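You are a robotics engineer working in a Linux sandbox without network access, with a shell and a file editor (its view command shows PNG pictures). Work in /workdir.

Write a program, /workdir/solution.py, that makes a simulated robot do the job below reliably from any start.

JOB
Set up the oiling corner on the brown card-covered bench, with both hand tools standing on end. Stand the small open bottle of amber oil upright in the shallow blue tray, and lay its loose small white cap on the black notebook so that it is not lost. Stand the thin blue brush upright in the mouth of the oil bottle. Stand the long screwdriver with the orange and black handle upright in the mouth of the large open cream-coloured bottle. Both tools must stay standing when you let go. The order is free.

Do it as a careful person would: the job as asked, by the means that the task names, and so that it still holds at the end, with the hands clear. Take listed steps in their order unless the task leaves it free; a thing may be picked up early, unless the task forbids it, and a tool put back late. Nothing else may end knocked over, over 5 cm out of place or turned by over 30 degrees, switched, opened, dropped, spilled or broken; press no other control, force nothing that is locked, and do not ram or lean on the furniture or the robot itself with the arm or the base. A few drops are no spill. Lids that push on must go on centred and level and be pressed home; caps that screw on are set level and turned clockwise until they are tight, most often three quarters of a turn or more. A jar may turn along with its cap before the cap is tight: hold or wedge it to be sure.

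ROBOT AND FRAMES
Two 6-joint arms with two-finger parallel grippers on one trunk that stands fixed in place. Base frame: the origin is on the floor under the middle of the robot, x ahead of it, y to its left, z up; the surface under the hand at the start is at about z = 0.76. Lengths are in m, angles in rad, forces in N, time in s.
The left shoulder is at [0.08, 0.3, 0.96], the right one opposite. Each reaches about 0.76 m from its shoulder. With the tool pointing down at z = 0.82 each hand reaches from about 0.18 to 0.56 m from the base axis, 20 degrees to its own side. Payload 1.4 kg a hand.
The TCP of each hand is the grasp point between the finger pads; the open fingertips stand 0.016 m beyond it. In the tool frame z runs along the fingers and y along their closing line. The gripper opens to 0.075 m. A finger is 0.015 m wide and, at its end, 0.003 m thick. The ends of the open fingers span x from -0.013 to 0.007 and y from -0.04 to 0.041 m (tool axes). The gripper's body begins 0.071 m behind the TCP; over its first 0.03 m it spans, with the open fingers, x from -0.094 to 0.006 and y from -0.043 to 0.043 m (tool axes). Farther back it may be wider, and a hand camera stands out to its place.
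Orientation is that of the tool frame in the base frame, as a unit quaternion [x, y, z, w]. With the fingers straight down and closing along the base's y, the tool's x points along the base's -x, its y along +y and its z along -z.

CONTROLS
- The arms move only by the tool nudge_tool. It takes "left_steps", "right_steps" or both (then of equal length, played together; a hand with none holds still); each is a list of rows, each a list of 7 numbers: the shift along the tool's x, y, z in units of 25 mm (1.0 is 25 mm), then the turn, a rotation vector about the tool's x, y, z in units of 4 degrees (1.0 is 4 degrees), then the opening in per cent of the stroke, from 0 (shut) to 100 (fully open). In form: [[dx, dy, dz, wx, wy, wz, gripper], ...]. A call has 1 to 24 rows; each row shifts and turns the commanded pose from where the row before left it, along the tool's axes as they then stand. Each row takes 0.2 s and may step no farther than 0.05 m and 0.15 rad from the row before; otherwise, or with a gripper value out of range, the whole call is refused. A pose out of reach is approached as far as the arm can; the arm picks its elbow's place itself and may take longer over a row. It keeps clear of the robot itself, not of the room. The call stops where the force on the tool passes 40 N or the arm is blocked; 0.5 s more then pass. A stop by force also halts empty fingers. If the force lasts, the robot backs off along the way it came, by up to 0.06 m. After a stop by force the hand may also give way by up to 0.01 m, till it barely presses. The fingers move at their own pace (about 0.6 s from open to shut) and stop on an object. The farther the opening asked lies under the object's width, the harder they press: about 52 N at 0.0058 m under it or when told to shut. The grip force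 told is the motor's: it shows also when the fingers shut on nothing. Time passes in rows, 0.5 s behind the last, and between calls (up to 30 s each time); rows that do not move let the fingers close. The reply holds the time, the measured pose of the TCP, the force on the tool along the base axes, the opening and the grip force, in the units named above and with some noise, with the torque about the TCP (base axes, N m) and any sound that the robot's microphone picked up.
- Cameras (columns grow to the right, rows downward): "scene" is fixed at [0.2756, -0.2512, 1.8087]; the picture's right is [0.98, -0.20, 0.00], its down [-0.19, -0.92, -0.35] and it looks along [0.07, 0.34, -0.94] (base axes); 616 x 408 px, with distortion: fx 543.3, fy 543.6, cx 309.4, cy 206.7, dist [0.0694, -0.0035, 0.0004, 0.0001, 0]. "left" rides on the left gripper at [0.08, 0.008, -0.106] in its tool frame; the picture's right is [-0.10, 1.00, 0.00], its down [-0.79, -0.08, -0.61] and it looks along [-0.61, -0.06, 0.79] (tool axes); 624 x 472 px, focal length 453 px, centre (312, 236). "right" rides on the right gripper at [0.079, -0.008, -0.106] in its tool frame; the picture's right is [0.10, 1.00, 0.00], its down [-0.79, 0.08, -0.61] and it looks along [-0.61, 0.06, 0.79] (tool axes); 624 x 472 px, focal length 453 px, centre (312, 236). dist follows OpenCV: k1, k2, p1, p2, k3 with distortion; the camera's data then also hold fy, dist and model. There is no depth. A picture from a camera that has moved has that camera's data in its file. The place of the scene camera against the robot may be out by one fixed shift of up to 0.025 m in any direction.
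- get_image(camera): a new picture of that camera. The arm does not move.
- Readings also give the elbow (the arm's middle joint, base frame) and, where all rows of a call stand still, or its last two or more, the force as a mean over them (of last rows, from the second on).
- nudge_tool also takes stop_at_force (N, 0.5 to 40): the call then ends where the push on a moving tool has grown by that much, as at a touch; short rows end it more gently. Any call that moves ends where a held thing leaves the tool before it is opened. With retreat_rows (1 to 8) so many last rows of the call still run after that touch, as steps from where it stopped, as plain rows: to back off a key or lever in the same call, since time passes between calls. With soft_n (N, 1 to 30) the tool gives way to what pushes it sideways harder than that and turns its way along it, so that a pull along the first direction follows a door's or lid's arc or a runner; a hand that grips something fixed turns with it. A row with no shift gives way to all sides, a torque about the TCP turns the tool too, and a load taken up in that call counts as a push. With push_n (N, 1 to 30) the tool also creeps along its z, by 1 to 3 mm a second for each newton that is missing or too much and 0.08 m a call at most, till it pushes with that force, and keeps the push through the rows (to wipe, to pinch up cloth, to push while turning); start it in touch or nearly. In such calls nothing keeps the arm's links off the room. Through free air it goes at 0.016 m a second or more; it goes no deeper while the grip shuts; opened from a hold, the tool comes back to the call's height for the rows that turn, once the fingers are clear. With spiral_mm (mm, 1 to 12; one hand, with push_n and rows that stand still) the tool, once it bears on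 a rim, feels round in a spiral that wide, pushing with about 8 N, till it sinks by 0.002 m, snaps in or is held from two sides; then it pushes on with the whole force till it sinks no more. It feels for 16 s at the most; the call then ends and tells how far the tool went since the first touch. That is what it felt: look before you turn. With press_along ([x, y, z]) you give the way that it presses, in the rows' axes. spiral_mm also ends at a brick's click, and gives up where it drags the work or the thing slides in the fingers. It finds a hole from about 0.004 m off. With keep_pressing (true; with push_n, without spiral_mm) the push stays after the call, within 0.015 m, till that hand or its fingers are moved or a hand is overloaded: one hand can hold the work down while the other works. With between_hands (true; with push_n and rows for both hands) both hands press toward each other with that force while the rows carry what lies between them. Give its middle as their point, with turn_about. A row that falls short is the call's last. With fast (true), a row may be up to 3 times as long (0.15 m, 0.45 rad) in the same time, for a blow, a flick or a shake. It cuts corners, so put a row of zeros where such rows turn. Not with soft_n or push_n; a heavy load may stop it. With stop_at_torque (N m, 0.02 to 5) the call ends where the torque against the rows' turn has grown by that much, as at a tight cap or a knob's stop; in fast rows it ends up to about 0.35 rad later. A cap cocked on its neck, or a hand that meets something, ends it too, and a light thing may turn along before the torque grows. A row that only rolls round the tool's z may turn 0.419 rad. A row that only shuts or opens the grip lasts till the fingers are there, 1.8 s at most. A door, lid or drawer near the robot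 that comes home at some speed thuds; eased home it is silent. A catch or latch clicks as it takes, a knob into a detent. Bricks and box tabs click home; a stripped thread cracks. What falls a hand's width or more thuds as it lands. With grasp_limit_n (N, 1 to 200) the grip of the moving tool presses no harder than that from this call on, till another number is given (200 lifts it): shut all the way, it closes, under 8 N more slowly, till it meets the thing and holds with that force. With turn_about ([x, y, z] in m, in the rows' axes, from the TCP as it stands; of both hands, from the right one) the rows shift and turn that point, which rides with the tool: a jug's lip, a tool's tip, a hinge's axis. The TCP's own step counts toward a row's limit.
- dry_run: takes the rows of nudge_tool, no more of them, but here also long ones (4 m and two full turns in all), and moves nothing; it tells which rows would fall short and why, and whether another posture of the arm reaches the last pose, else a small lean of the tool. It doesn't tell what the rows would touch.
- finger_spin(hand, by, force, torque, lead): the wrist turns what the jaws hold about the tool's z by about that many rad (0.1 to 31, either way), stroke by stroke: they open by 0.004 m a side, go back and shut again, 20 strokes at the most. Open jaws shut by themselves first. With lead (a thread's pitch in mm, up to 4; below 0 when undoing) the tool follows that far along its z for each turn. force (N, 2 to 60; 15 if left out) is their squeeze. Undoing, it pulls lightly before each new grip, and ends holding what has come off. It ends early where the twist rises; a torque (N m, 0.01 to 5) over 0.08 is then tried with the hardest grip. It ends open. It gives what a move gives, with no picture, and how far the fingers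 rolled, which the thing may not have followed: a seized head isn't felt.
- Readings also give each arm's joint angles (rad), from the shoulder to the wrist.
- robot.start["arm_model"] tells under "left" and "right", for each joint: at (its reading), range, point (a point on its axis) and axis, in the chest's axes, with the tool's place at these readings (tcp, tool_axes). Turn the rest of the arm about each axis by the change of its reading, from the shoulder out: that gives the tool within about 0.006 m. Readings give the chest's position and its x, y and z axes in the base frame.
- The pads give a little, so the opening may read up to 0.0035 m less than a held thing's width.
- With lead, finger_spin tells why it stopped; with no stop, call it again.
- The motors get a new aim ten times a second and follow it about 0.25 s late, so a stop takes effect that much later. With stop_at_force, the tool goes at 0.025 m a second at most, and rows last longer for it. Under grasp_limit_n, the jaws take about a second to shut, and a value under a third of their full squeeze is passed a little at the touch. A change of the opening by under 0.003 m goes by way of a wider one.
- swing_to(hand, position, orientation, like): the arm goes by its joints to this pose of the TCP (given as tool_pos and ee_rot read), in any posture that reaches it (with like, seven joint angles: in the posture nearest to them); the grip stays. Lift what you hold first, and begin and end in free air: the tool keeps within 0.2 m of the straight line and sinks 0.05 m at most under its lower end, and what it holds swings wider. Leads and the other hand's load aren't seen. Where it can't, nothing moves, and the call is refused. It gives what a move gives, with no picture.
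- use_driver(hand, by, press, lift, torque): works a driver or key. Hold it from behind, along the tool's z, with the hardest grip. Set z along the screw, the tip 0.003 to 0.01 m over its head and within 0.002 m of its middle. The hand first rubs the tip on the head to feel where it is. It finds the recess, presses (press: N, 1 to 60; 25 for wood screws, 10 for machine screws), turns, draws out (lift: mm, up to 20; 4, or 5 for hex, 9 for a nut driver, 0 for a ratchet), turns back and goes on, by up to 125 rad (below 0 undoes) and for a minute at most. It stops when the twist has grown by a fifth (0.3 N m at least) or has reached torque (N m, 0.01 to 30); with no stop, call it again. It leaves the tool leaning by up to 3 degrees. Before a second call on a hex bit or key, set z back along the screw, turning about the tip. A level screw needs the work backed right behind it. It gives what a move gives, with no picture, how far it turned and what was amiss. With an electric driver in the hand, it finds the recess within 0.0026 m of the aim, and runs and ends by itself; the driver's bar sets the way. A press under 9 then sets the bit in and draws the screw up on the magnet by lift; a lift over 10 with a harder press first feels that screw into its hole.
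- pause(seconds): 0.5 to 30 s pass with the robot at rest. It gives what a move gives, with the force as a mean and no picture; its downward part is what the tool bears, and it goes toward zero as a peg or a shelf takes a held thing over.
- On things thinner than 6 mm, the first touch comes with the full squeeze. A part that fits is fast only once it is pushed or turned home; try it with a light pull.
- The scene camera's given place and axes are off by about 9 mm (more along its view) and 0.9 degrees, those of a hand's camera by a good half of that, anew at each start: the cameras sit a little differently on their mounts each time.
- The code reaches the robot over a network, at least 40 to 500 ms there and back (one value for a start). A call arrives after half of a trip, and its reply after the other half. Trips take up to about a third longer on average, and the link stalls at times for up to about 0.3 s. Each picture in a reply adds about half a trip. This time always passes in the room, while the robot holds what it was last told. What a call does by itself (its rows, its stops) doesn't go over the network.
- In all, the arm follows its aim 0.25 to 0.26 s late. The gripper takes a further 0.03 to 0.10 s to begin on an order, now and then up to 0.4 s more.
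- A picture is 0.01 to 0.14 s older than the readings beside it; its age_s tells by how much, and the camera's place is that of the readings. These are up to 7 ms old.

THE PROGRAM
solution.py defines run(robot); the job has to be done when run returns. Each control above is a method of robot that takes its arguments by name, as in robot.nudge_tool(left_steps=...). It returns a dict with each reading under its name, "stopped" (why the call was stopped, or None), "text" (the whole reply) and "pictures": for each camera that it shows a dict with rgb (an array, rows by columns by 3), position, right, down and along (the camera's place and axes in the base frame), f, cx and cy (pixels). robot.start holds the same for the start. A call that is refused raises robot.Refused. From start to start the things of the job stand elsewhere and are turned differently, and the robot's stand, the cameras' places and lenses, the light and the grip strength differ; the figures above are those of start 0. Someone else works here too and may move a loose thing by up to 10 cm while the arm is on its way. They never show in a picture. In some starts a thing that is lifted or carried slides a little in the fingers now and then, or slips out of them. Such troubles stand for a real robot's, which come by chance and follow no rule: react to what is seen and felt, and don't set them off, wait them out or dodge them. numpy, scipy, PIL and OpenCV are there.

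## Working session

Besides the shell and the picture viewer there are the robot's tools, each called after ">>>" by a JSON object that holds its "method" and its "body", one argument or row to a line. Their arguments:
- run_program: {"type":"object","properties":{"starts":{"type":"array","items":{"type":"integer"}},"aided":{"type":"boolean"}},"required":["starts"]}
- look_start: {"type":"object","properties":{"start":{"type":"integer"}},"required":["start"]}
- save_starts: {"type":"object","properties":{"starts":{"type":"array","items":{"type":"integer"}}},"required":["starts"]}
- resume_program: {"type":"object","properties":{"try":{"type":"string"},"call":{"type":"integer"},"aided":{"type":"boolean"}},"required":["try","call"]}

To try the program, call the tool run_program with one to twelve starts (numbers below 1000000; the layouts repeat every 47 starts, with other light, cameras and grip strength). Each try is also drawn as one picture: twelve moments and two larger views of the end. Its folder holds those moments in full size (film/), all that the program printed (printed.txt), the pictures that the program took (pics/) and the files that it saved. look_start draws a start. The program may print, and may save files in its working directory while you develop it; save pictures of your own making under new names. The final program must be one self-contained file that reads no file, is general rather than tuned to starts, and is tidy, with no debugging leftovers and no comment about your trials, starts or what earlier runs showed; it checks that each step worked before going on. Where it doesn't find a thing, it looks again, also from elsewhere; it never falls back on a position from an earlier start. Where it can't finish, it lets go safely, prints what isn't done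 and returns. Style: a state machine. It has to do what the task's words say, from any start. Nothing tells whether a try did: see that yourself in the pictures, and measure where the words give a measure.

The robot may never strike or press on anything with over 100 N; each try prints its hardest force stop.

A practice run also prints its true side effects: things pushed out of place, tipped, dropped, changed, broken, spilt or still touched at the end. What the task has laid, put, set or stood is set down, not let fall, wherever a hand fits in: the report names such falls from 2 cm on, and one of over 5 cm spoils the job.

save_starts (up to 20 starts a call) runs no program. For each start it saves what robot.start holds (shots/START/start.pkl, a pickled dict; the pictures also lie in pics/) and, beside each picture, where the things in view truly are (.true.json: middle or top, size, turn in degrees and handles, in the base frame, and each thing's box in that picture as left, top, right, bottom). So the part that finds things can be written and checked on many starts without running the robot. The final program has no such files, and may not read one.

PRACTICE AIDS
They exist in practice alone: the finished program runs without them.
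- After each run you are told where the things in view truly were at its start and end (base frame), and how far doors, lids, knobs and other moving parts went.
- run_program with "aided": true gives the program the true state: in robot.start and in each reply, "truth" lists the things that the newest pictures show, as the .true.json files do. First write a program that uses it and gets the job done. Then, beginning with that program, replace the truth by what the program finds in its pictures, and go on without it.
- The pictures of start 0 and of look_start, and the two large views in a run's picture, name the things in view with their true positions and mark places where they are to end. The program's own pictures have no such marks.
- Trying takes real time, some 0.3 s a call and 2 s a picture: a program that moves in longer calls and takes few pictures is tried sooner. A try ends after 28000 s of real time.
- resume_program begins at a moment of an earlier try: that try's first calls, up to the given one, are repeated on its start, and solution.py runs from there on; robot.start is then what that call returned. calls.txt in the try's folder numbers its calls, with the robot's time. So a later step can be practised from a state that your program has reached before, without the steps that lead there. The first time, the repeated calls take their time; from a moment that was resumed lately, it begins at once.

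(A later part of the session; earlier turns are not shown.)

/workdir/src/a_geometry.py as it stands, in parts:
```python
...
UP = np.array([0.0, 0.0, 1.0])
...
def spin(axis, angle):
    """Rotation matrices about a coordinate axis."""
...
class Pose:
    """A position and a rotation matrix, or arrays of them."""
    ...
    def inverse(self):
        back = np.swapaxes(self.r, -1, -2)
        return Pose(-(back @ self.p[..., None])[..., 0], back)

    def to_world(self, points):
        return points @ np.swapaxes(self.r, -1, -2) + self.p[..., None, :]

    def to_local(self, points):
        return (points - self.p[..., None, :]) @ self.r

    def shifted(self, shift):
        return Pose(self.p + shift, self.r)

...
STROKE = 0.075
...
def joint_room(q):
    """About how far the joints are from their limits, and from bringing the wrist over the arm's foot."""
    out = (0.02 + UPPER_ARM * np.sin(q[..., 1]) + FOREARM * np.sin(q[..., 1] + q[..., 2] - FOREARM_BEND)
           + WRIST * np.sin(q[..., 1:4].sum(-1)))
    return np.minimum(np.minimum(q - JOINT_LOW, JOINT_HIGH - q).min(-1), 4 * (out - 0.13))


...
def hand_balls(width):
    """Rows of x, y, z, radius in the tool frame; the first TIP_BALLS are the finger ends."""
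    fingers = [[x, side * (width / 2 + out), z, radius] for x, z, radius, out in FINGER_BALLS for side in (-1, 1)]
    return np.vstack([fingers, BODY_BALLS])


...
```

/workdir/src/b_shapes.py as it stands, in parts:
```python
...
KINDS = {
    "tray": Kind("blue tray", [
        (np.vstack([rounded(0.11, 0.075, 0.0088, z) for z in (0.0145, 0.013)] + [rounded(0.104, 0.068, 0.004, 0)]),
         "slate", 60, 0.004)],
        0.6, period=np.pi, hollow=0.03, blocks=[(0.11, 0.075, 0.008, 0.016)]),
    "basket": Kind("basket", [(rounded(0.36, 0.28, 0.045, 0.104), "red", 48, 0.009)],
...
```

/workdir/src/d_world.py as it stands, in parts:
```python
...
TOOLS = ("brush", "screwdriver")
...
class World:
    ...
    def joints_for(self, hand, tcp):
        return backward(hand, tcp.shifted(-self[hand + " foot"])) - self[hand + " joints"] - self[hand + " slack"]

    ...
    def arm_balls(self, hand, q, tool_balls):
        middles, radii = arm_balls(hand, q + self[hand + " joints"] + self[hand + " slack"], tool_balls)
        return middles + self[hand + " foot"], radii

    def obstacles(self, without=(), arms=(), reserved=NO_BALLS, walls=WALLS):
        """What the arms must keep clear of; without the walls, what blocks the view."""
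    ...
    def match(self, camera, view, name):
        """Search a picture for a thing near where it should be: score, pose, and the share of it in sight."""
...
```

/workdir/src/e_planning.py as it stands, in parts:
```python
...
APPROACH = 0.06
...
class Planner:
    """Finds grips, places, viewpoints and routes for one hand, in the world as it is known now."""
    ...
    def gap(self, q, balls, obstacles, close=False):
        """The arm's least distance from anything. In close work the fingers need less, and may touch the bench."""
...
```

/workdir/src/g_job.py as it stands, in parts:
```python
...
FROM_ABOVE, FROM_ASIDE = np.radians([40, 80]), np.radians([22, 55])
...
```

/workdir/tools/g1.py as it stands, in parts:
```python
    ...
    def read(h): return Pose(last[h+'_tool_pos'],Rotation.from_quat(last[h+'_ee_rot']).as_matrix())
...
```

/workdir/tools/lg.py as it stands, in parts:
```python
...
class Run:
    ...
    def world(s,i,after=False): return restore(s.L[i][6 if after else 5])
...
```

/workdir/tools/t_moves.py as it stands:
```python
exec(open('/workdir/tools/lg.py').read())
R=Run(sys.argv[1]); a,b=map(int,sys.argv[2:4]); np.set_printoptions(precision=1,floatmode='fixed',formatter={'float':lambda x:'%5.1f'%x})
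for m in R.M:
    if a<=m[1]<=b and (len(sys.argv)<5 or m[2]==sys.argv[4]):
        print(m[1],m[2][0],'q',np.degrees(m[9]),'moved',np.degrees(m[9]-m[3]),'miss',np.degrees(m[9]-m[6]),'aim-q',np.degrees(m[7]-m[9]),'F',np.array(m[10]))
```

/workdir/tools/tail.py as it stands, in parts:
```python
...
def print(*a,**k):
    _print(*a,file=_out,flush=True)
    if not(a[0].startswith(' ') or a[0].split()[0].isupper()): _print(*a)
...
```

```bash
cd /workdir; ls runs | tail -20; grep -n -A400 "REACH screwdriver" runs/018_start13/dev.txt | cut -c1-170 | head -150
```

```text
016_start1
016_start12
016_start3
016_start9
017_start11
017_start14
017_start17
017_start23
017_start3
017_start9
018_start10
018_start13
018_start16
018_start18
018_start2
018_start4
018_start5
018_start6
018_start7
018_start8
170:REACH screwdriver c208 t476 cpu109 right screwdriver m1.84 w32 tilt17 
171-   L59 c211 s tra+0.92/0.9 not+0.99/1.0 glu+0.85/1.0 oil+0.60/1.0 cap+0.99/1.0 scr+0.80/0.6 bru+0.75/0.6
172-   L60 c212 r tra+0.85/0.4 not+0.67/0.3 cap-0.08/0.3 scr+0.84/1.0
173-      settle 3.0: 3.7 0.8 strain 6.3 err [-0.7 -0.2  0.2]
174-      settle 3.0: 36.2 2.0 strain 4.3 err [1.6 0.6 1.1]
175-   L61 c215 r tra-0.48/0.2 not-0.50/0.2 scr+0.83/1.0
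176-      settle 1.7: 16.5 1.6 strain 5.1 err [0.7 1.4 0. ]
177-      settle 2.0: 8.8 2.2 1.8 strain 3.8 err [-0.6 -1.6  0.4]
178-GRASP screwdriver c218 t494 cpu110  
179-      settle 4.0: 40.0 3.3 strain 8.5 err [-1.1 -1.5 -2.7]
180-   L62 c221 r scr+0.83/0.8
181-CARRY screwdriver c221 t498 cpu110 width 0.0284 
182-   L63 c224 r glu+0.95/0.5 scr+0.73/0.9
183-ALIGN screwdriver c224 t508 cpu111 width 0.0284 
184-   L64 c225 s tra+0.71/0.4 not+0.97/1.0 cap+0.99/1.0
185-align: the screwdriver is not to be seen at the goal
186-RECOVER screwdriver c225 t508 cpu111  
187-   L65 c226 s tra+0.71/0.4 not+0.97/1.0 cap+0.99/1.0
188-CARRY screwdriver c226 t508 cpu111 width 0.0284 
189-   L66 c228 r glu+0.97/0.5 scr+0.80/0.9
190-ALIGN screwdriver c228 t512 cpu112 width 0.0281 
191-   L67 c229 s tra-0.57/0.3 not+0.97/1.0 cap+0.99/1.0
192-align: the screwdriver is not to be seen at the goal
193-RECOVER screwdriver c229 t512 cpu112  
194-   L68 c230 s tra-0.57/0.3 not+0.97/1.0 cap+0.99/1.0
195-CARRY screwdriver c230 t512 cpu113 width 0.0281 
196-   L69 c233 r tra+0.92/0.5 oil+0.80/0.5 cap-0.16/0.4 scr+0.80/0.9
197-ALIGN screwdriver c233 t523 cpu113 width 0.0281 
198-   L70 c234 s tra+0.84/0.9 not+0.99/1.0 glu+0.81/0.5 oil+0.59/0.9 cap+0.99/1.0 bru+0.66/0.6
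199-      settle 1.5: 5.4 2.6 1.2 strain 7.7 err [-0.1  0.6 -1. ]
200-LOWER screwdriver c236 t527 cpu114  
201-      settle 2.0: 12.0 4.2 1.2 strain 2.9 err [ 0.2 -1.2  0.2]
202-      settle 2.0: 13.3 1.1 strain 2.9 err [ 0.8  0.5 -0.6]
203-      settle 1.5: 8.5 1.7 0.9 strain 4.3 err [-0.6  0.1  0.7]
204-LET_GO screwdriver c241 t534 cpu114 width 0.0281 
205-CHOOSE screwdriver c243 t537 cpu114  
206-   L71 c245 s tra+0.91/0.9 not+0.99/1.0 glu+0.87/1.0 oil+0.60/0.9 cap+0.99/1.0 scr+0.82/1.0 bru+0.76/0.6
207-FIND screwdriver c245 t543 cpu114  
208-PLAN screwdriver c245 t543 cpu114  
209:REACH screwdriver c245 t543 cpu116 right screwdriver m1.85 w32 tilt19 
210-   L72 c247 s tra+0.87/0.9 not+0.99/1.0 glu-0.40/0.3 oil+0.61/0.9 cap+0.99/1.0 scr+0.83/0.6 bru+0.73/0.6
211-   L73 c248 r tra+0.74/0.3 not+0.96/0.7 cap+0.80/1.0 scr+0.81/1.0
212-      settle 3.0: 1.7 strain 3.0 err [ 1.7  0.2 -0. ]
213-      settle 3.0: 36.0 1.4 strain 6.2 err [ 0.5 -1.2 -0.2]
214-   L74 c250 r tra+0.83/0.3 not+0.88/0.4 cap-0.00/0.2 scr+0.80/1.0
215-      settle 1.7: 15.8 2.8 2.4 1.0 strain 5.8 err [-0.1 -1.  -0. ]
216-      settle 2.0: 9.3 3.3 1.1 strain 5.4 err [0.4 0.7 0.7]
217-GRASP screwdriver c255 t561 cpu117  
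218-      settle 4.0: 40.0 6.3 1.0 strain 11.3 err [0.2 0.1 0.1]
219-   L75 c259 r tra+0.93/0.5 not-0.46/0.2 oil+0.60/0.3 cap+0.74/1.0 scr+0.77/0.8
220-CARRY screwdriver c259 t566 cpu118 width 0.0325 
221-   L76 c262 r glu+0.90/0.6 scr+0.70/0.8
222-ALIGN screwdriver c262 t576 cpu118 width 0.0325 
223-   L77 c263 s tra+0.91/0.5 not+0.97/1.0 cap+0.99/1.0
224-align: the screwdriver is not to be seen at the goal
225-RECOVER screwdriver c263 t576 cpu119  
226-   L78 c264 s tra+0.91/0.5 not+0.97/1.0 cap+0.99/1.0
227-CARRY screwdriver c264 t576 cpu119 width 0.0325 
228-   L79 c266 r glu+0.92/0.5 scr+0.70/0.8
229-ALIGN screwdriver c266 t580 cpu120 width 0.0325 
230-   L80 c267 s tra+0.90/0.6 not+0.97/1.0 cap+0.99/1.0
231-align: the screwdriver is not to be seen at the goal
232-RECOVER screwdriver c267 t580 cpu120  
233-   L81 c268 s tra+0.90/0.6 not+0.97/1.0 cap+0.99/1.0
234-CARRY screwdriver c268 t580 cpu120 width 0.0325 
235-   L82 c271 r tra+0.98/0.4 not-0.56/0.3 oil+0.42/0.2 cap+0.73/0.8 scr+0.79/0.8
236-ALIGN screwdriver c271 t592 cpu121 width 0.0325 
237-   L83 c272 s tra+0.84/0.9 not+0.99/1.0 glu+0.76/0.5 oil+0.67/0.8 cap+0.99/1.0 bru+0.66/0.6
238-      settle 1.5: 6.5 6.6 2.7 1.8 1.6 1.1 strain 5.7 err [ 0.7 -0.9  0.2]
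239-LOWER screwdriver c277 t599 cpu121  
240-      settle 2.0: 13.3 4.0 1.4 strain 3.7 err [ 0.4 -1.4 -0.2]
241-      settle 2.0: 12.9 1.1 strain 3.8 err [-0.9 -0.2 -0.7]
242-      settle 1.5: 8.3 1.9 1.6 strain 5.4 err [0.1 0.7 1.5]
243-LET_GO screwdriver c282 t605 cpu121 width 0.0325 
244-CHOOSE screwdriver c284 t608 cpu121  
245-   L84 c286 s tra+0.91/0.9 not+0.99/1.0 glu+0.87/1.0 oil+0.66/0.8 cap+0.99/1.0 scr+0.81/1.0 bru+0.78/0.6
246-FIND screwdriver c286 t614 cpu122  
247-PLAN screwdriver c286 t614 cpu122  
248:REACH screwdriver c286 t614 cpu124 right screwdriver m1.85 w32 tilt20 
249-   L85 c288 s tra+0.86/0.9 not+0.99/1.0 glu-0.35/0.2 oil+0.68/0.8 cap+0.99/1.0 scr+0.80/0.6 bru+0.68/0.6
250-   L86 c289 r tra+0.76/0.3 not+0.90/0.7 cap+0.78/1.0 scr+0.81/1.0
251-      settle 3.0: 2.0 strain 3.6 err [1.1 1.5 0.9]
252-      settle 3.0: 36.4 1.2 strain 5.6 err [ 1.1 -0.4 -0.1]
253-   L87 c291 r tra+0.92/0.3 not+0.88/0.4 cap-0.09/0.2 scr+0.81/1.0
254-      settle 1.7: 15.7 2.4 1.0 strain 3.1 err [ 0.3  0.9 -0.3]
255-      settle 2.0: 8.4 1.3 strain 7.1 err [-0.1  0.2  1.3]
256-GRASP screwdriver c294 t630 cpu125  
257-      settle 4.0: 40.0 6.7 3.3 strain 10.0 err [2.4 1.1 2. ]
258-   L88 c298 r tra+0.94/0.5 not-0.53/0.3 oil+0.65/0.4 cap+0.77/1.0 scr+0.77/0.8
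259-CARRY screwdriver c298 t635 cpu125 width 0.0328 
260-   L89 c301 r glu+0.90/0.6 scr+0.73/0.8
261-ALIGN screwdriver c301 t645 cpu126 width 0.0328 
262-   L90 c302 s tra+0.91/0.6 not+0.97/1.0 cap+0.99/1.0
263-   L91 c305 l glu+0.90/0.8 scr+0.88/0.6 bru+0.92/0.5
264-      settle 1.5: 5.4 1.5 1.7 2.2 1.1 strain 9.6 err [ 0.6 -0.9 -0.1]
265-LOWER screwdriver c309 t660 cpu127  
266-      settle 2.0: 22.7 3.5 4.1 1.7 strain 13.5 err [ 0.7 -0.5 -1.5]
267-      settle 2.0: 21.3 4.0 1.2 strain 4.1 err [-1.1  0.3 -0.3]
268-      settle 2.0: 22.5 4.1 2.5 5.5 strain 12.9 err [-0.4 -0.8 -5.4]
269-      settle 2.0: 17.4 5.5 1.5 strain 1.1 err [-0.4 -0.4  1.4]
270-      settle 2.0: 24.2 0.6 strain 1.4 err [ 0.2 -0.5 -0.3]
271-   L92 c321 s not+1.00/0.5
272-   L93 c322 l glu+0.80/0.7 scr+0.79/0.8 bru+1.00/0.5
273-      settle 0.8: 3.5 1.8 1.1 1.4 2.4 1.6 2.8 1.2 0.9 strain 8.2 err [-0.2 -0.7  0.6]
274-      settle 1.5: 5.7 3.0 strain 2.7 err [1.4 1.3 2.4]
275-LET_GO screwdriver c331 t685 cpu128 width 0.0328 
276-CHOOSE screwdriver c333 t690 cpu128  lean 0.3
277-   L94 c338 s tra+0.92/0.9 not+0.99/1.0 glu+0.85/0.7 oil+0.66/0.8 cap+0.99/1.0 scr+0.66/0.8 bru+0.77/0.6
278-Not done: standing the screwdriver in the cream bottle
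```

```bash
cd /workdir; export OMP_NUM_THREADS=1 OPENBLAS_NUM_THREADS=1; cat tools/dev.py; cat > /tmp/a.py <<'E'
exec(open('/workdir/tools/lg.py').read())
R=Run('018_start13')
for li in (64,77,90):
    W=R.world(li,True); hand='right'
    print({n:W[n].p.round(3).tolist() for n in W.kinds}, np.degrees(W.q['right']).round())
    pose=W['screwdriver']; kind=KINDS['screwdriver']
    def points_of(name):
        kind = W.kinds[name]
        ends = np.array([kind.points.min(0), kind.points.max(0)]) - kind.middle
        return W[name].to_world(kind.middle + ends * ([1, 0, 0] if name in TOOLS else [0.5, 0, 1]))
    points=np.vstack([points_of('screwdriver').mean(0),points_of('screwdriver')[1],W['glue'].p]); points[2,2]=points_of('glue')[1,2]; points[1,2]=max(points[1:,2])
    tcp=W.tcp(hand); e0=tcp.shifted(-UP*.123)
    sweep=[W.arm_balls(hand,W.joints_for(hand,t),hand_balls(.058)) for t in (e0,e0.shifted(UP*.05),e0.shifted(-APPROACH*e0.r[:,2]))]
    res=np.vstack([np.column_stack(b) for b in sweep])
    self=Planner(W,'left',res); elevations=FROM_ASIDE
    for dist,elevations in (((.14,.4),FROM_ASIDE),((.14,.55),np.radians([10,65]))):
        count, middle, uniform = 20000, points.mean(0), self.random.uniform
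        azimuth, elevation, distance = uniform(0, 2 * np.pi, count), uniform(*elevations, count), uniform(*dist, count)
        r = spin(2, azimuth) @ spin(1, np.pi / 2 + elevation)
        aside = spin(2, uniform(0, 2 * np.pi, count)) @ spin(1, uniform(-0.1, 0.1, count)) @ spin(0, uniform(-0.28, 0, count))
        cameras = Pose(middle - r[..., 2] * distance[:, None], r @ aside)
        q = self.world.joints_for(self.hand, cameras @ self.world[self.hand + " mount"].inverse())
        local = cameras.to_local(points)
        u, v = np.abs(local[..., 0] / local[..., 2]), local[..., 1] / local[..., 2]
        in_sight = (v > -0.45) & ((u < 0.58) & (v < -0.18) | (u < 0.17) & (v < 0.33))
        k = np.flatnonzero((joint_room(q) > 0.08) & in_sight.all(-1))
        gaps = self.gap(q[k], hand_balls(STROKE), self.obstacles())
        print('room',(joint_room(q)>.08).sum(),'sight',in_sight.all(-1).sum(),'both',len(k),'gap',(gaps>.03).sum(), 'dist',np.percentile(distance[k[gaps>.03]],[0,50,100]).round(2) if (gaps>.03).any() else '', 'elev',np.degrees(np.percentile(elevation[k[gaps>.03]],[0,50,100])).round() if (gaps>.03).any() else '')
E
python /tmp/a.py
```

```text
import glob,pickle,json,time,sys
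def src(upto='z'): return ''.join(open(f).read() for f in sorted(glob.glob('/workdir/src/*.py')) if f.split('/')[-1][0]<=upto)
exec(compile(src(),'/workdir/src/all','exec'))
np.set_printoptions(precision=3,suppress=True,linewidth=200)
NAMES={'bobbin tray':'tray','tally book':'notebook','lid':'cap','small oil bottle':'oil','large glue bottle':'glue','small lint brush':'brush','cross screwdriver':'screwdriver','masking tape roll':'tape','red basket':'basket'}
def truth_poses(things):
    T={}
    for t in things:
        n=NAMES.get(t['name'])
        if n and 'size' in t and not(n=='cap' and t['centre'][2]>.9): T[n]=Pose([*t['centre'][:2],t['centre'][2] if n in('brush','screwdriver') else t['foot_top_z'][0] if t['foot_top_z'][0]>.763 else BENCH],spin(2,np.radians(t['yaw'])))
    if 'brush' in T: T['brush']=T['brush']@Pose([-.0125,0,0])
    if 'tray' in T:
        p=T['tray'].p
        for n,o,y in(('tape',(-.038,-.21),0),('basket',(.157,.186),108),('shoe',(.215,-.05),10)): T.setdefault(n,Pose(p+[*o,0],spin(2,np.radians(y))))
    return T
def shot(s): return pickle.load(open(f'/workdir/shots/{s}/start.pkl','rb')),truth_poses(json.load(open(f'/workdir/shots/{s}/pics/000_scene.true.json'))['things'])
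def cam_of(p): u,_,v=np.linalg.svd(np.stack([p['right'],p['down'],p['along']],1)); return Pose(p['position'],u@v)
def grid(ims,cols=3):
    h=max(i.shape[0] for i in ims); w=max(i.shape[1] for i in ims); W=np.zeros((h*((len(ims)+cols-1)//cols),w*cols,3),np.uint8)
    for k,i in enumerate(ims): W[h*(k//cols):h*(k//cols)+i.shape[0],w*(k%cols):w*(k%cols)+i.shape[1]]=i
    return W
def overlay(v,poses,z=1,col=(0,255,0),im=None,cam=None):
    if im is None: im=cv2.resize(np.clip(v.image*(.6+.4*v.open[...,None]),0,255).astype(np.uint8)[...,::-1],None,fx=z,fy=z,interpolation=cv2.INTER_CUBIC)
    for n,P in poses.items():
        for pts,tone,c,_ in KINDS[n].outlines:
            if tone.startswith('all') or (cam or v.camera).to_local(P.to_world(pts))[:,2].min()<.02: continue
            u=(v.project(P.to_world(pts))+.5)*z-.5; cv2.polylines(im,[np.round(cv2.convexHull(u.astype(np.float32))*16).astype(np.int32)],True,col,1,cv2.LINE_AA,4)
    return im
def crop(v,poses,n,size=260,span=None,cam=None,lines=True):
    P=poses[n]; c=P.to_world(KINDS[n].points).mean(0); u=v.project(c[None])[0]; k=int((span or max(norm(KINDS[n].points-KINDS[n].points.mean(0)).max()*1.15,.03))/v.pixel_size(c)); z=size/(2*k)
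    im=np.pad(overlay(v,poses if lines else {},z,cam=cam),((size,size),(size,size),(0,0))); x,y=np.clip((u*z).astype(int)+size//2,0,[im.shape[1]-size,im.shape[0]-size]); return im[y:y+size,x:x+size].copy()
def label(im,t): cv2.putText(im,t,(2,14),0,.45,(0,255,255)); return im
{'tray': [0.473, 0.008, 0.761], 'basket': [0.62, 0.198, 0.763], 'notebook': [0.341, 0.223, 0.761], 'glue': [0.504, -0.123, 0.761], 'cap': [0.341, 0.221, 0.774], 'screwdriver': [0.501, -0.124, 1.046], 'brush': [0.473, 0.006, 0.837], 'tape': [0.425, -0.201, 0.762], 'shoe': [0.651, -0.038, 0.761], 'oil': [0.475, 0.008, 0.765]} [ 45.  35.  66.  75.  68. -89.]
room 1375 sight 11462 both 632 gap 0 dist  elev 
room 1236 sight 14018 both 649 gap 58 dist [0.36 0.5  0.55] elev [11. 24. 51.]
{'tray': [0.473, 0.009, 0.761], 'basket': [0.62, 0.199, 0.763], 'notebook': [0.341, 0.223, 0.761], 'glue': [0.503, -0.123, 0.761], 'cap': [0.341, 0.222, 0.774], 'screwdriver': [0.502, -0.117, 1.053], 'brush': [0.473, 0.006, 0.837], 'tape': [0.425, -0.2, 0.762], 'shoe': [0.651, -0.037, 0.761], 'oil': [0.475, 0.008, 0.766]} [ 43.  34.  64.  73.  66. -94.]
room 1382 sight 10898 both 614 gap 0 dist  elev 
room 1231 sight 13653 both 662 gap 86 dist [0.38 0.49 0.55] elev [10. 22. 58.]
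{'tray': [0.473, 0.009, 0.762], 'basket': [0.62, 0.199, 0.764], 'notebook': [0.342, 0.224, 0.761], 'glue': [0.503, -0.123, 0.761], 'cap': [0.342, 0.222, 0.774], 'screwdriver': [0.501, -0.121, 1.051], 'brush': [0.473, 0.006, 0.837], 'tape': [0.425, -0.2, 0.762], 'shoe': [0.651, -0.038, 0.761], 'oil': [0.475, 0.008, 0.766]} [ 43.  33.  65.  72.  66. -95.]
room 1341 sight 10997 both 610 gap 1 dist [0.38 0.38 0.38] elev [22. 22. 22.]
room 1263 sight 13927 both 679 gap 88 dist [0.4  0.5  0.55] elev [10. 24. 58.]
```

```bash
cd /workdir; export OMP_NUM_THREADS=1 OPENBLAS_NUM_THREADS=1
python tools/t_truth.py 016 017 018 2>&1 | cut -c1-200; grep -h -v "^end" runs/018*/printed.txt | sort | uniq -c | sort -rn | head -30
```

```text
016_start1
  END oil-tray [ 0. -5.] cap-nb [ 3. -2. 13.] brush [ 2.  2. 11.] 90 scr [-3.  1. 82.] 87
016_start12
  END oil-tray [ 3. -1.] cap-nb [ 1. -3. 13.] brush [ 2. -2. 10.] 90 scr [ 1.  4. 83.] 96
016_start3
  L19 c57 choose/cap notebook [   0.3      0.12     0.768 -180.   ] d [   0.    0.    0. -360.]
  L25 c75 carry/oil glue [ 0.426 -0.202  0.846  0.   ] d [-1.  1.  0.  2.]
  END oil-tray [ 3. -4.] cap-nb [-3.  0. 13.] brush [ 1.  0. 11.] 90 scr [-203.   92.  -69.] 0
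016_start9
  L24 c76 choose/oil glue [  0.607  -0.184   0.846 122.   ] d [ 7. -3.  0. 16.]
  L28 c94 choose/oil glue [  0.613  -0.18    0.846 125.   ] d [6. 4. 0. 3.]
  END oil-tray [ 177. -158.] cap-nb [ 4.  1. 13.] brush [-242.   28.  -45.] 0 scr [-6.  1. 84.] 81
017_start11
  END oil-tray [ 2. -4.] cap-nb [-5. -3. 13.] brush [ 4.  0. 10.] 90 scr [-4. -1. 84.] 88
017_start14
  END oil-tray [-4. -1.] cap-nb [-2. -6. 13.] brush [ 3.  0. 11.] 90 scr [-2.  2. 82.] 99
017_start17
  END oil-tray [1. 4.] cap-nb [-4. -4. 13.] brush [ 1. -1. 11.] 90 scr [ 1.  0. 84.] 101
017_start23
  END oil-tray [-3.  0.] cap-nb [ 3.  0. 13.] brush [ 1. -3. 11.] 90 scr [-2. -1. 83.] 100
017_start3
  L25 c77 carry/oil glue [ 0.42  -0.192  0.846 19.   ] d [-7. 11.  0. 21.]
  END oil-tray [-1.  0.] cap-nb [-3.  1. 13.] brush [ 1.  2. 11.] 90 scr [-1. -6. 84.] 81
017_start9
  END oil-tray [1. 0.] cap-nb [ 7.  0. 13.] brush [ 1.  4. 11.] 89 scr [-3.  3. 84.] 88
018_start10
  L49 c153 reach/brush screwdriver [ 0.311 -0.151  0.775 79.   ] d [25. 24.  0.  1.]
  L84 c284 choose/cap notebook [   0.35     0.12     0.768 -180.   ] d [   0.    0.    0. -360.]
  END oil-tray [2. 1.] cap-nb [ 4.  4. 13.] brush [ 0.  1. 11.] 90 scr [ 0.  3. 84.] 90
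018_start13
  L16 c46 choose/cap tray [ 0.48   0.006  0.769 84.   ] d [10. -4.  0. -6.]
  END oil-tray [1. 0.] cap-nb [-3. -1. 13.] brush [-1. -1. 11.] 94 scr [-1.  2. 84.] 87
018_start18
  END oil-tray [-1. -4.] cap-nb [ 6.  3. 13.] brush [ 0.  1. 11.] 90 scr [-1.  2. 81.] 101
018_start4
  END oil-tray [-1.  1.] cap-nb [ 0. -3. 13.] brush [ 2.  4. 11.] 89 scr [-3.  0. 82.] 92
018_start5
  L16 c49 choose/cap tray [ 0.468 -0.089  0.769 89.   ] d [-2.  1.  0. -1.]
  L17 c51 reach/cap basket [  0.635   0.105   0.814 108.   ] d [8. 9. 0. 0.]
  L24 c81 choose/cap tray [ 0.468 -0.084  0.769 88.   ] d [ 0.  5.  0. -1.]
  L65 c240 reach/screwdriver screwdriver [  0.301  -0.182   0.775 -93.   ] d [ -6. -52.  -2.   0.]
  L74 c274 choose/cap notebook [  0.325   0.15    0.768 166.   ] d [ 0.  2.  0. -1.]
  END oil-tray [-4. -3.] cap-nb [-1. -1. 13.] brush [ 2.  0. 11.] 90 scr [-2.  1. 82.] 95
018_start7
  END oil-tray [3. 6.] cap-nb [ 3. -1. 13.] brush [ 1. -2. 11.] 90 scr [-2. -2. 83.] 97
      6 reach: the cream bottle is not where it was
      6 align: the screwdriver is not to be seen at the goal
      4 grasp: the fingers don't hold the white cap
      4 choose: the left arm did not get where it was sent
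      4 carry: no clear way for the white cap
      3 plan: there is no room for standing the oil bottle in the tray
      2 lower: the screwdriver has met something
      1 recover: the right arm did not get where it was sent
      1 reach: the screwdriver is not where it was
      1 reach: something is in the fingers' way
      1 lower: the left arm stopped: stopped in row 1 (left hand): the force on the tool passed its limit at 40 N (the readings are from after the stop); the commanded pose is now the measured one
      1 let_go: the right arm did not get where it was sent
      1 grasp: the right arm stopped: stopped in row 5 (right hand): the held thing left the tool; the commanded pose is now the measured one
      1 find: the left arm did not get where it was sent
      1 carry: the right arm stopped: stopped in row 6 (right hand): the held thing left the tool; the commanded pose is now the measured one
      1 carry: the right arm stopped: stopped in row 13 (right hand): the held thing left the tool; the commanded pose is now the measured one
      1 align: the left arm did not get where it was sent
      1 Not done: standing the screwdriver in the cream bottle
      1 Not done: standing the brush in the oil bottle
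      1 Not done: laying the white cap on the notebook
```

```bash
cd /workdir; export OMP_NUM_THREADS=1 OPENBLAS_NUM_THREADS=1; ls runs/018_start5; for s in 4 5 7 10 13 18; do echo "== $s"; cut -c1-140 runs/018_start$s/printed.txt; done; echo; sed -n 14,40p runs/018_start5/dev.txt | cut -c1-150; python tools/t_moves.py 018_start5 40 52
```

```text
calls.txt
dev.txt
film
film.png
log.pkl
pics
printed.txt
solution.py
== 4
end t562 calls 221 cpu 105
== 5
grasp: the fingers don't hold the white cap
grasp: the fingers don't hold the white cap
grasp: the fingers don't hold the white cap
carry: the right arm stopped: stopped in row 13 (right hand): the held thing left the tool; the commanded pose is now the measured one
grasp: the right arm stopped: stopped in row 5 (right hand): the held thing left the tool; the commanded pose is now the measured one
reach: the screwdriver is not where it was
end t758 calls 333 cpu 139
== 7
find: the left arm did not get where it was sent
choose: the left arm did not get where it was sent
choose: the left arm did not get where it was sent
choose: the left arm did not get where it was sent
choose: the left arm did not get where it was sent
lower: the screwdriver has met something
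lower: the screwdriver has met something
align: the left arm did not get where it was sent
Not done: standing the brush in the oil bottle
end t665 calls 309 cpu 121
== 10
carry: no clear way for the white cap
carry: no clear way for the white cap
carry: no clear way for the white cap
carry: no clear way for the white cap
let_go: the right arm did not get where it was sent
reach: something is in the fingers' way
recover: the right arm did not get where it was sent
lower: the left arm stopped: stopped in row 1 (left hand): the force on the tool passed its limit at 40 N (the readings are from after the s
Not done: laying the white cap on the notebook
end t611 calls 336 cpu 135
== 13
grasp: the fingers don't hold the white cap
carry: the right arm stopped: stopped in row 6 (right hand): the held thing left the tool; the commanded pose is now the measured one
align: the screwdriver is not to be seen at the goal
align: the screwdriver is not to be seen at the goal
align: the screwdriver is not to be seen at the goal
align: the screwdriver is not to be seen at the goal
Not done: standing the screwdriver in the cream bottle
end t706 calls 338 cpu 128
== 18
end t590 calls 253 cpu 111

CHOOSE None c31 t83 cpu18  
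   L12 c33 s tra+0.99/1.0 not+0.98/1.0 glu+0.93/1.0 oil+0.78/0.8 cap+0.90/1.0 scr+0.90/1.0 bru+0.93/1.0
FIND cap c33 t88 cpu18  
PLAN cap c33 t88 cpu18  
REACH cap c33 t88 cpu22 right cap m1.79 w28 tilt29 
   L13 c36 s tra+1.00/1.0 not+0.95/0.8 glu+0.92/1.0 oil+0.79/0.8 scr-0.44/0.2 bru+0.91/1.0
   L14 c37 r tra+1.00/0.7 cap+0.74/1.0
      settle 3.0: 3.1 1.4 strain 4.2 err [-1.3 -0.4 -0.1]
      settle 3.0: 36.5 2.5 strain 3.7 err [-0.9  1.3 -2. ]
   L15 c40 r tra+0.99/0.6 cap!0.78/1.0 scr-0.49/0.2
      settle 1.7: 132.7 2.5 1.1 strain 4.6 err [ 0.4 -1.  -0.1]
      settle 2.0: 8.7 4.5 3.7 strain 11.5 err [1.2 1.6 3.1]
GRASP cap c44 t108 cpu23  
grasp: the fingers don't hold the white cap
RECOVER cap c45 t112 cpu23  
CHOOSE cap c47 t117 cpu23  
   L16 c49 s tra+0.99/1.0 not+0.98/1.0 glu+0.93/1.0 oil+0.78/0.8 cap!0.91/0.8 scr+0.90/1.0 bru+0.92/1.0
FIND cap c49 t121 cpu24  
PLAN cap c49 t121 cpu24  
REACH cap c49 t121 cpu28 right cap m1.80 w28 tilt29 
   L17 c51 s tra+0.99/1.0 not+0.95/0.8 glu+0.91/1.0 oil+0.78/0.8 scr-0.43/0.2 bru+0.91/1.0
   L18 c52 r tra+1.00/0.7 cap+0.72/1.0
      settle 3.0: 4.3 1.6 strain 4.4 err [ 0.2  0.4 -1.5]
      settle 3.0: 34.6 2.0 strain 2.7 err [0.3 1.7 0.9]
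   L19 c55 r tra+0.99/0.6 cap!0.77/1.0
      settle 1.7: 133.8 2.1 0.7 strain 4.3 err [ 0.2 -0.1  0.7]
      settle 2.0: 9.5 1.5 strain 4.0 err [-0.5 -0.9 -1. ]
41 r q [ 31.3  40.9  94.4  21.0  18.4  32.5] moved [-16.2  11.3 -18.0   0.7  -6.1 -16.0] miss [  0.1  -0.4   0.2  -0.1  -0.1   0.3] aim-q [ -0.2   0.9  -0.5   0.3  -0.2  -0.5] F [ -1.0  -1.1   1.0]
42 r q [ 31.3  41.5  93.8  21.6  19.0  32.5] moved [ -0.0   0.6  -0.6   0.6   0.5  -0.1] miss [  0.0   0.2  -0.4   0.5   0.5   0.2] aim-q [ -0.2   0.6  -0.1  -0.2  -0.1  -0.7] F [ -6.6  -3.8   0.9]
43 r q [ 31.1  42.2  93.7  20.7  18.2  31.8] moved [ -0.2   0.7  -0.1  -0.9  -0.8  -0.6] miss [  0.2  -0.7   0.2   0.5  -0.2  -0.1] aim-q [ -0.4   1.3  -0.3  -1.2  -0.4  -0.6] F [ -7.3  -2.2   3.1]
44 r q [ 31.0  42.4  93.6  19.9  18.3  31.9] moved [ -0.1   0.3  -0.1  -0.8   0.1   0.1] miss [  0.1  -0.4   0.1  -0.3  -0.1  -0.0] aim-q [ -0.5   1.7  -0.4  -1.0   0.2  -0.2] F [ -9.8  -3.2   4.8]
47 r q [ 49.3  23.4 112.6  27.5  25.0  50.4] moved [ 18.8 -20.0  19.3   8.6   6.1  18.3] miss [ -0.1   0.1  -0.1   0.2  -0.1  -0.1] aim-q [  0.3  -0.5   0.4   0.0   0.4   0.3] F [  2.5   2.5  -0.9]
48 r q [-50.4  -7.5  98.6  66.6   0.2   0.9] moved [-99.7 -30.9 -14.0  39.1 -24.7 -49.5] miss [  0.2  -0.4   0.8  -0.2  -0.1   0.0] aim-q [ -0.4  -0.0  -1.1   0.5  -0.2  -0.2] F [  0.9   1.2  -2.6]
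50 r q [ 49.2  22.7 112.8  27.8  24.9  50.3] moved [ 99.6  30.3  14.3 -38.8  24.6  49.4] miss [ -0.2  -0.4   0.1   0.4  -0.2  -0.1] aim-q [  0.3   0.9   0.2  -0.7   0.5   0.3] F [  0.9   0.0   2.0]
```

```bash
cd /workdir; export OMP_NUM_THREADS=1 OPENBLAS_NUM_THREADS=1; sed -n 12,26p runs/018_start13/dev.txt | cut -c1-150; python tools/t_moves.py 018_start13 30 48
```

```text
   L10 c26 r tra-0.55/0.3 glu-0.57/0.3 oil+0.75/1.0
   L11 c29 r cap+0.60/0.3 scr+0.80/1.0 bru+0.96/0.4
CHOOSE None c29 t71 cpu12  
   L12 c31 s tra+0.93/1.0 not+0.99/1.0 glu+0.89/1.0 oil+0.66/0.9 cap+0.88/1.0 scr+0.79/1.0 bru+0.82/1.0
FIND cap c31 t76 cpu12  
PLAN cap c31 t76 cpu12  
REACH cap c31 t76 cpu15 left cap m1.80 w28 tilt29 
   L13 c34 s tra+0.94/0.5 not-0.58/0.3 glu+0.89/1.0 oil+0.66/0.9 scr+0.77/1.0 bru+0.82/1.0
   L14 c35 l tra+0.79/0.8 cap+0.76/1.0 scr+0.61/0.8 bru+0.96/0.8
      settle 3.0: 3.0 1.2 strain 4.7 err [ 0.8 -0.6 -0.7]
      settle 3.0: 35.2 4.0 1.8 strain 2.4 err [ 0.3 -0.5 -1.7]
   L15 c39 l tra+0.66/0.5 cap!0.72/1.0 scr!0.75/0.7 bru+0.93/0.5
      settle 1.7: 91.6 1.4 strain 3.6 err [-0.1 -0.4  1.3]
      settle 2.0: 10.0 0.3 strain 3.7 err [ 0.1  0.1 -0. ]
GRASP cap c41 t100 cpu21  
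30 r q [-50.9  -7.0  97.4  67.3   0.2   0.8] moved [-108.1 -40.8   9.7  -7.2  -6.5 -111.0] miss [ -0.3   0.1  -0.4   0.5  -0.2  -0.1] aim-q [  0.1  -0.5   0.7  -0.8  -0.1  -0.1] F [  2.9  -2.8   3.1]
33 l q [-24.3  27.8 106.4  40.6  30.2  66.1] moved [-74.8  35.2   8.4 -26.1  31.0  67.1] miss [ -0.4   0.2   0.5  -0.5  -0.1  -0.5] aim-q [  0.2   0.3  -0.2   0.3   0.4   0.7] F [ -4.6   2.2   0.3]
36 l q [-24.5  27.4 106.8  40.2  30.0  66.0] moved [ -0.6  -0.5   0.7  -0.7  -0.5  -0.4] miss [ -0.1   0.1  -0.1  -0.2  -0.2  -0.2] aim-q [  0.1  -0.9   0.2   0.2  -0.3   0.2] F [  6.0  -1.7  -2.0]
37 l q [-26.8  31.1 108.2  33.6  29.8  63.5] moved [ -2.3   3.7   1.4  -6.5  -0.1  -2.5] miss [  0.1  -0.7   0.1   0.3   0.1   0.3] aim-q [ -0.1   0.7   0.1  -0.1  -0.4  -0.0] F [  1.3   0.6   1.9]
38 l q [-27.0  32.4 107.6  33.8  29.9  63.5] moved [ -0.1   1.2  -0.7   0.2   0.1  -0.0] miss [  0.0   0.6  -0.6   0.4   0.1   0.3] aim-q [ -0.1   0.1  -0.1  -0.5  -0.5  -0.3] F [ -4.2   2.4   0.5]
40 l q [-28.8  50.0  77.4  44.8  29.6  61.5] moved [ -2.0  17.4 -29.9  10.9  -0.4  -2.1] miss [  0.1  -0.2   0.1  -0.0   0.3   0.2] aim-q [ -0.2   0.6  -0.5   0.3  -0.6  -0.4] F [ -5.5   3.5   0.9]
41 l q [-29.3  51.2  77.3  43.5  29.1  60.6] moved [ -0.6   1.2  -0.2  -1.3  -0.5  -0.9] miss [ -0.0  -0.0   0.1  -0.1  -0.1  -0.2] aim-q [ -0.2   0.7  -0.6  -0.1  -0.5  -0.2] F [ -5.5   2.4   1.4]
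44 l q [-24.5  27.7 106.9  40.5  30.0  66.1] moved [  4.9 -23.9  30.2  -2.9   1.2   5.4] miss [ -0.2   0.4   0.0   0.1  -0.2  -0.2] aim-q [  0.3  -0.8   0.3   0.2   0.5   0.4] F [  4.3  -2.6  -1.5]
45 l q [ 50.4  -6.9  97.6  67.0  -0.6  -0.7] moved [ 74.9 -34.6  -9.3  26.5 -30.6 -66.8] miss [ -0.3   0.1  -0.2   0.2  -0.3   0.2] aim-q [  0.4  -0.6  -0.1   0.0  -0.0  -0.4] F [ -0.4  -0.3  -2.5]
47 l q [-25.7  22.3 115.4  28.6  26.3  47.9] moved [-76.1  29.3  17.8 -38.4  26.9  48.6] miss [  0.1  -0.1   0.3  -0.4   0.1  -0.5] aim-q [ -0.3   0.6   0.0   0.2   0.2   0.7] F [  0.1   0.2   1.5]
```

```bash
cd /workdir; export OMP_NUM_THREADS=1 OPENBLAS_NUM_THREADS=1; grep -n -B6 -A3 "did not get" runs/018_start7/dev.txt | cut -c1-150 | head -60
```

```text
124-      settle 1.5: 9.8 3.0 strain 3.9 err [-1.4 -1.6 -2.2]
125-LET_GO brush c149 t290 cpu61 width 0.0075 
126-CHOOSE brush c151 t294 cpu61  
127-   L45 c155 s tra+0.96/0.9 not+0.99/1.0 glu+0.91/1.0 oil+0.60/1.0 cap+0.94/1.0 scr+0.80/1.0 bru+0.98/0.6
128-FIND brush c155 t306 cpu61  
129-   L46 c157 l glu-0.64/0.3 oil+0.88/0.5 bru+0.99/0.6
130:find: the left arm did not get where it was sent
131-RECOVER brush c158 t318 cpu62  
132-CHOOSE brush c158 t318 cpu62  
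133-      TEXT ['left hand out of reach, approached as far as the arm can: row 5 (row 5: joint 4 at its end (1 is at the shoulder); short by 0.036 m a
134:choose: the left arm did not get where it was sent
135-RECOVER brush c159 t320 cpu63  
136-CHOOSE brush c159 t320 cpu63  
137-      TEXT ['left hand out of reach, approached as far as the arm can: row 5 (row 5: joint 4 at its end (1 is at the shoulder); short by 0.021 m a
138:choose: the left arm did not get where it was sent
139-RECOVER brush c160 t322 cpu63  
140-CHOOSE brush c160 t322 cpu63  
141-      TEXT ['left hand out of reach, approached as far as the arm can: row 9 (row 9: joint 4 at its end (1 is at the shoulder); short by 0.009 m a
142:choose: the left arm did not get where it was sent
143-RECOVER brush c161 t325 cpu63  
144-CHOOSE brush c161 t325 cpu63  
145:choose: the left arm did not get where it was sent
146-RECOVER brush c162 t329 cpu63  
147-CHOOSE brush c162 t329 cpu63  
148-   L47 c164 s tra+0.96/0.9 not+0.99/1.0 glu+0.91/1.0 oil+0.61/1.0 cap+0.94/1.0 scr+0.81/1.0 bru+0.99/0.6
--
211-CARRY screwdriver c247 t544 cpu111 width 0.0328 
212-   L69 c250 l scr+0.79/0.6
213-ALIGN screwdriver c250 t553 cpu111 width 0.0328 
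214-   L70 c251 s tra+0.97/0.8 not+1.00/0.7 oil+0.60/1.0 cap+0.94/1.0 bru+0.98/0.6
215-   L71 c253 r glu+0.73/0.8 scr+0.87/0.8
216-   L72 c255 r tra+0.98/0.8 not+1.00/0.5 glu+0.79/0.6 oil+0.86/0.4 scr+0.84/0.8
217:align: the left arm did not get where it was sent
218-RECOVER screwdriver c258 t568 cpu112  
219-   L73 c260 s tra+0.96/0.8 not+1.00/0.7 oil+0.60/1.0 cap+0.95/1.0 bru+0.98/0.6
220-CARRY screwdriver c260 t574 cpu113 width 0.0328 
```

```bash
cd /workdir; export OMP_NUM_THREADS=1 OPENBLAS_NUM_THREADS=1; cat > tools/t_absent.py <<'E'
import re,glob,sys
# low scores for things well in sight, in the looks of REACH
for f in sorted(x for a in sys.argv[1:] for x in glob.glob('/workdir/runs/%s*/dev.txt'%a)):
    st=''
    for l in open(f):
        if l[0].isupper(): st=' '.join(l.split()[:2])
        m=re.match(r'\s+L(\d+) c\d+ (\w) (.*)',l)
        if m and st.startswith(('REACH','ALIGN')):
            for n,s,sc,sh in re.findall(r'(\w{3})([-+!])(-?[\d.]+)/([\d.]+)',m[3]):
                if float(sh)>=.4 and float(sc)<.4 : print(f.split('/')[-2],st,'L'+m[1],m[2],n,sc,sh)
E
python tools/t_absent.py 017 018; grep -E "^   L(48|49|50) " runs/018_start10/dev.txt; grep -E "^   L(64|65|66) " runs/018_start5/dev.txt
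```

```text
017_start11 ALIGN oil L27 l oil 0.34 0.9
017_start17 REACH brush L32 r oil 0.31 0.4
017_start23 ALIGN oil L27 l oil 0.32 0.8
017_start9 REACH oil L29 r oil 0.34 0.5
018_start10 ALIGN oil L39 l glu 0.39 0.7
018_start10 REACH brush L86 r cap 0.00 0.6
018_start13 ALIGN oil L36 l glu 0.29 0.4
018_start13 ALIGN oil L36 l oil 0.34 1.0
018_start18 ALIGN brush L44 r cap 0.00 0.4
018_start4 ALIGN oil L27 l oil 0.30 0.7
018_start4 ALIGN oil L28 l oil 0.34 0.8
018_start4 ALIGN oil L29 l oil 0.39 0.9
018_start5 REACH screwdriver L66 r scr 0.39 0.7
018_start6 REACH screwdriver L51 r cap 0.35 0.8
   L48 c150 s tra+0.91/1.0 not+0.99/1.0 glu+0.89/1.0 oil+0.63/0.9 cap+0.86/1.0 scr+0.77/1.0 bru+0.86/1.0
   L49 c153 s tra+0.88/1.0 not+0.94/1.0 glu+0.85/1.0 oil+0.63/0.9 cap+0.74/0.5 bru+0.57/0.3
   L50 c154 r cap+0.74/0.7 scr-0.49/0.5 bru+1.00/0.4
   L64 c238 s tra+0.93/1.0 not+0.98/1.0 glu+0.95/1.0 oil+0.59/1.0 cap+0.92/1.0 scr!0.86/1.0 bru+0.96/0.6
   L65 c240 s tra+0.89/1.0 not+0.98/0.7 glu+0.91/1.0 oil+0.60/1.0 bru+0.94/0.7
   L66 c241 r not-0.49/0.2 cap-0.35/0.2 scr-0.39/0.7
```

```bash
cd /workdir; export OMP_NUM_THREADS=1 OPENBLAS_NUM_THREADS=1; grep "TEXT" runs/01[78]*/dev.txt | grep -v "held thing" | cut -c1-420 | head -20; python tools/t_moves.py 018_start7 155 164 left; python tools/t_moves.py 018_start7 247 262 left
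```

```text
runs/018_start10/dev.txt:      TEXT ["left joints allow a turn about the tool's z of: [1.396, -2.618]", 'stops so far: 1, the hardest at 40 N', 'stopped in row 1 (left hand): the force on the tool passed its limit at 40 N (the readings are from after the stop); the commanded pose is now the measured one']
runs/018_start7/dev.txt:      TEXT ['left hand out of reach, approached as far as the arm can: row 5 (row 5: joint 4 at its end (1 is at the shoulder); short by 0.036 m and 0.087 rad)', "left joints allow a turn about the tool's z of: [0.349, 0.0]"]
runs/018_start7/dev.txt:      TEXT ['left hand out of reach, approached as far as the arm can: row 5 (row 5: joint 4 at its end (1 is at the shoulder); short by 0.021 m and 0.07 rad)', "left joints allow a turn about the tool's z of: [0.698, 0.0]"]
runs/018_start7/dev.txt:      TEXT ['left hand out of reach, approached as far as the arm can: row 9 (row 9: joint 4 at its end (1 is at the shoulder); short by 0.009 m and 0.035 rad)', "left joints allow a turn about the tool's z of: [1.047, 0.0]"]
156 l q [-40.5  34.0  80.2  30.2 -17.8 -21.7] moved [-91.3  41.2 -17.6 -36.6 -17.5 -20.9] miss [ -0.1   0.3  -1.3   0.5   0.1   0.0] aim-q [ -0.0   0.1   1.0  -0.7  -0.4  -0.2] F [ -3.0   3.8   0.1]
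158 l q [-36.2  56.7  36.4  76.3  22.1  99.4] moved [  4.3  22.7 -43.7  46.1  39.7 121.0] miss [ -0.2  -0.2  -0.0  -7.0  -0.4  -0.0] aim-q [  0.1   0.4  -0.3   0.2   0.3   0.2] F [-12.3   7.4  -6.2]
159 l q [-26.6  50.2  32.8  75.2  19.5  90.6] moved [  9.6  -6.5  -3.6  -1.1  -2.6  -8.8] miss [-77.3  57.3 -65.1   8.4  19.8  91.4] aim-q [  0.2  -0.4   0.3  -0.2  -0.3  -0.2] F [ -4.8   0.8  -7.5]
160 l q [-15.2  44.0  37.1  77.9  14.4  78.0] moved [ 11.4  -6.2   4.3   2.7  -5.1 -12.6] miss [-65.8  51.1 -60.8  11.1  14.7  78.8] aim-q [  0.2  -0.4   0.3  -0.2  -0.3  -0.2] F [  1.6  -1.6  -1.8]
161 l q [  9.5  27.8  52.1  82.4   4.9  50.4] moved [ 24.7 -16.2  15.1   4.4  -9.5 -27.6] miss [-41.1  34.9 -45.7  15.6   5.3  51.3] aim-q [  0.2  -0.5   0.3  -0.2  -0.3  -0.2] F [ -1.0  -0.3  -4.0]
162 l q [ 52.1  -6.6  92.6  75.4  -2.9   2.0] moved [ 42.6 -34.5  40.5  -7.0  -7.8 -48.4] miss [  1.5   0.4  -5.2   8.6  -2.6   2.8] aim-q [  0.1  -0.4   0.4  -0.2  -0.3  -0.2] F [  4.9   3.9   3.6]
163 l q [ 50.8  -7.1  97.7  66.9  -0.2  -0.9] moved [ -1.3  -0.4   5.1  -8.5   2.7  -2.9] miss [  0.2  -0.0  -0.1   0.0   0.1  -0.0] aim-q [ -0.3  -0.4   0.4  -0.3   0.2  -0.2] F [  0.5   1.6   1.7]
249 l q [-53.9  54.7  40.2 -10.6 -26.6   0.5] moved [  2.9  -4.8 -10.4 -74.5 -25.7 -34.4] miss [ -0.2  -0.4   0.0   1.7  -0.3  -0.6] aim-q [ -0.3  -0.9   2.0  -2.8  -0.3  -0.2] F [ -6.5   9.2  -3.3]
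256 l q [-53.6  58.0  31.9  -5.9 -26.3   1.1] moved [  0.3   3.3  -8.4   5.0   0.2   0.6] miss [ -0.1  -0.1  -0.4  -0.3  -0.2   0.0] aim-q [ -0.2  -0.8   1.5  -1.6   0.4   0.1] F [ -9.1  10.8  -3.1]
257 l q [-53.5  58.4  34.0  -5.7 -25.8   1.0] moved [  0.1   0.4   2.1   0.2   0.5  -0.1] miss [ -0.0   0.3   1.7  -0.2   0.3  -0.0] aim-q [ -0.2  -1.2   0.5  -1.5   0.1  -0.2] F [ -5.2   8.4  -2.8]
258 l q [-53.4  57.5  29.0  -4.5 -26.2   1.1] moved [  0.2  -0.8  -5.0   1.3  -0.3   0.1] miss [  0.1  -0.5  -3.3   1.1  -0.0   0.0] aim-q [ -0.3  -1.5   3.1  -2.6  -0.5  -0.3] F [ -8.3  11.8  -4.4]
261 l q [-51.4  55.0  41.8 -10.2 -16.4   1.5] moved [  2.0  -2.5  12.7  -5.5   9.8   0.3] miss [ -0.0   1.1   1.5  -0.6   0.1   0.1] aim-q [ -0.3  -2.6   2.3  -2.3   0.1  -0.1] F [  5.8  -8.2   2.2]
```

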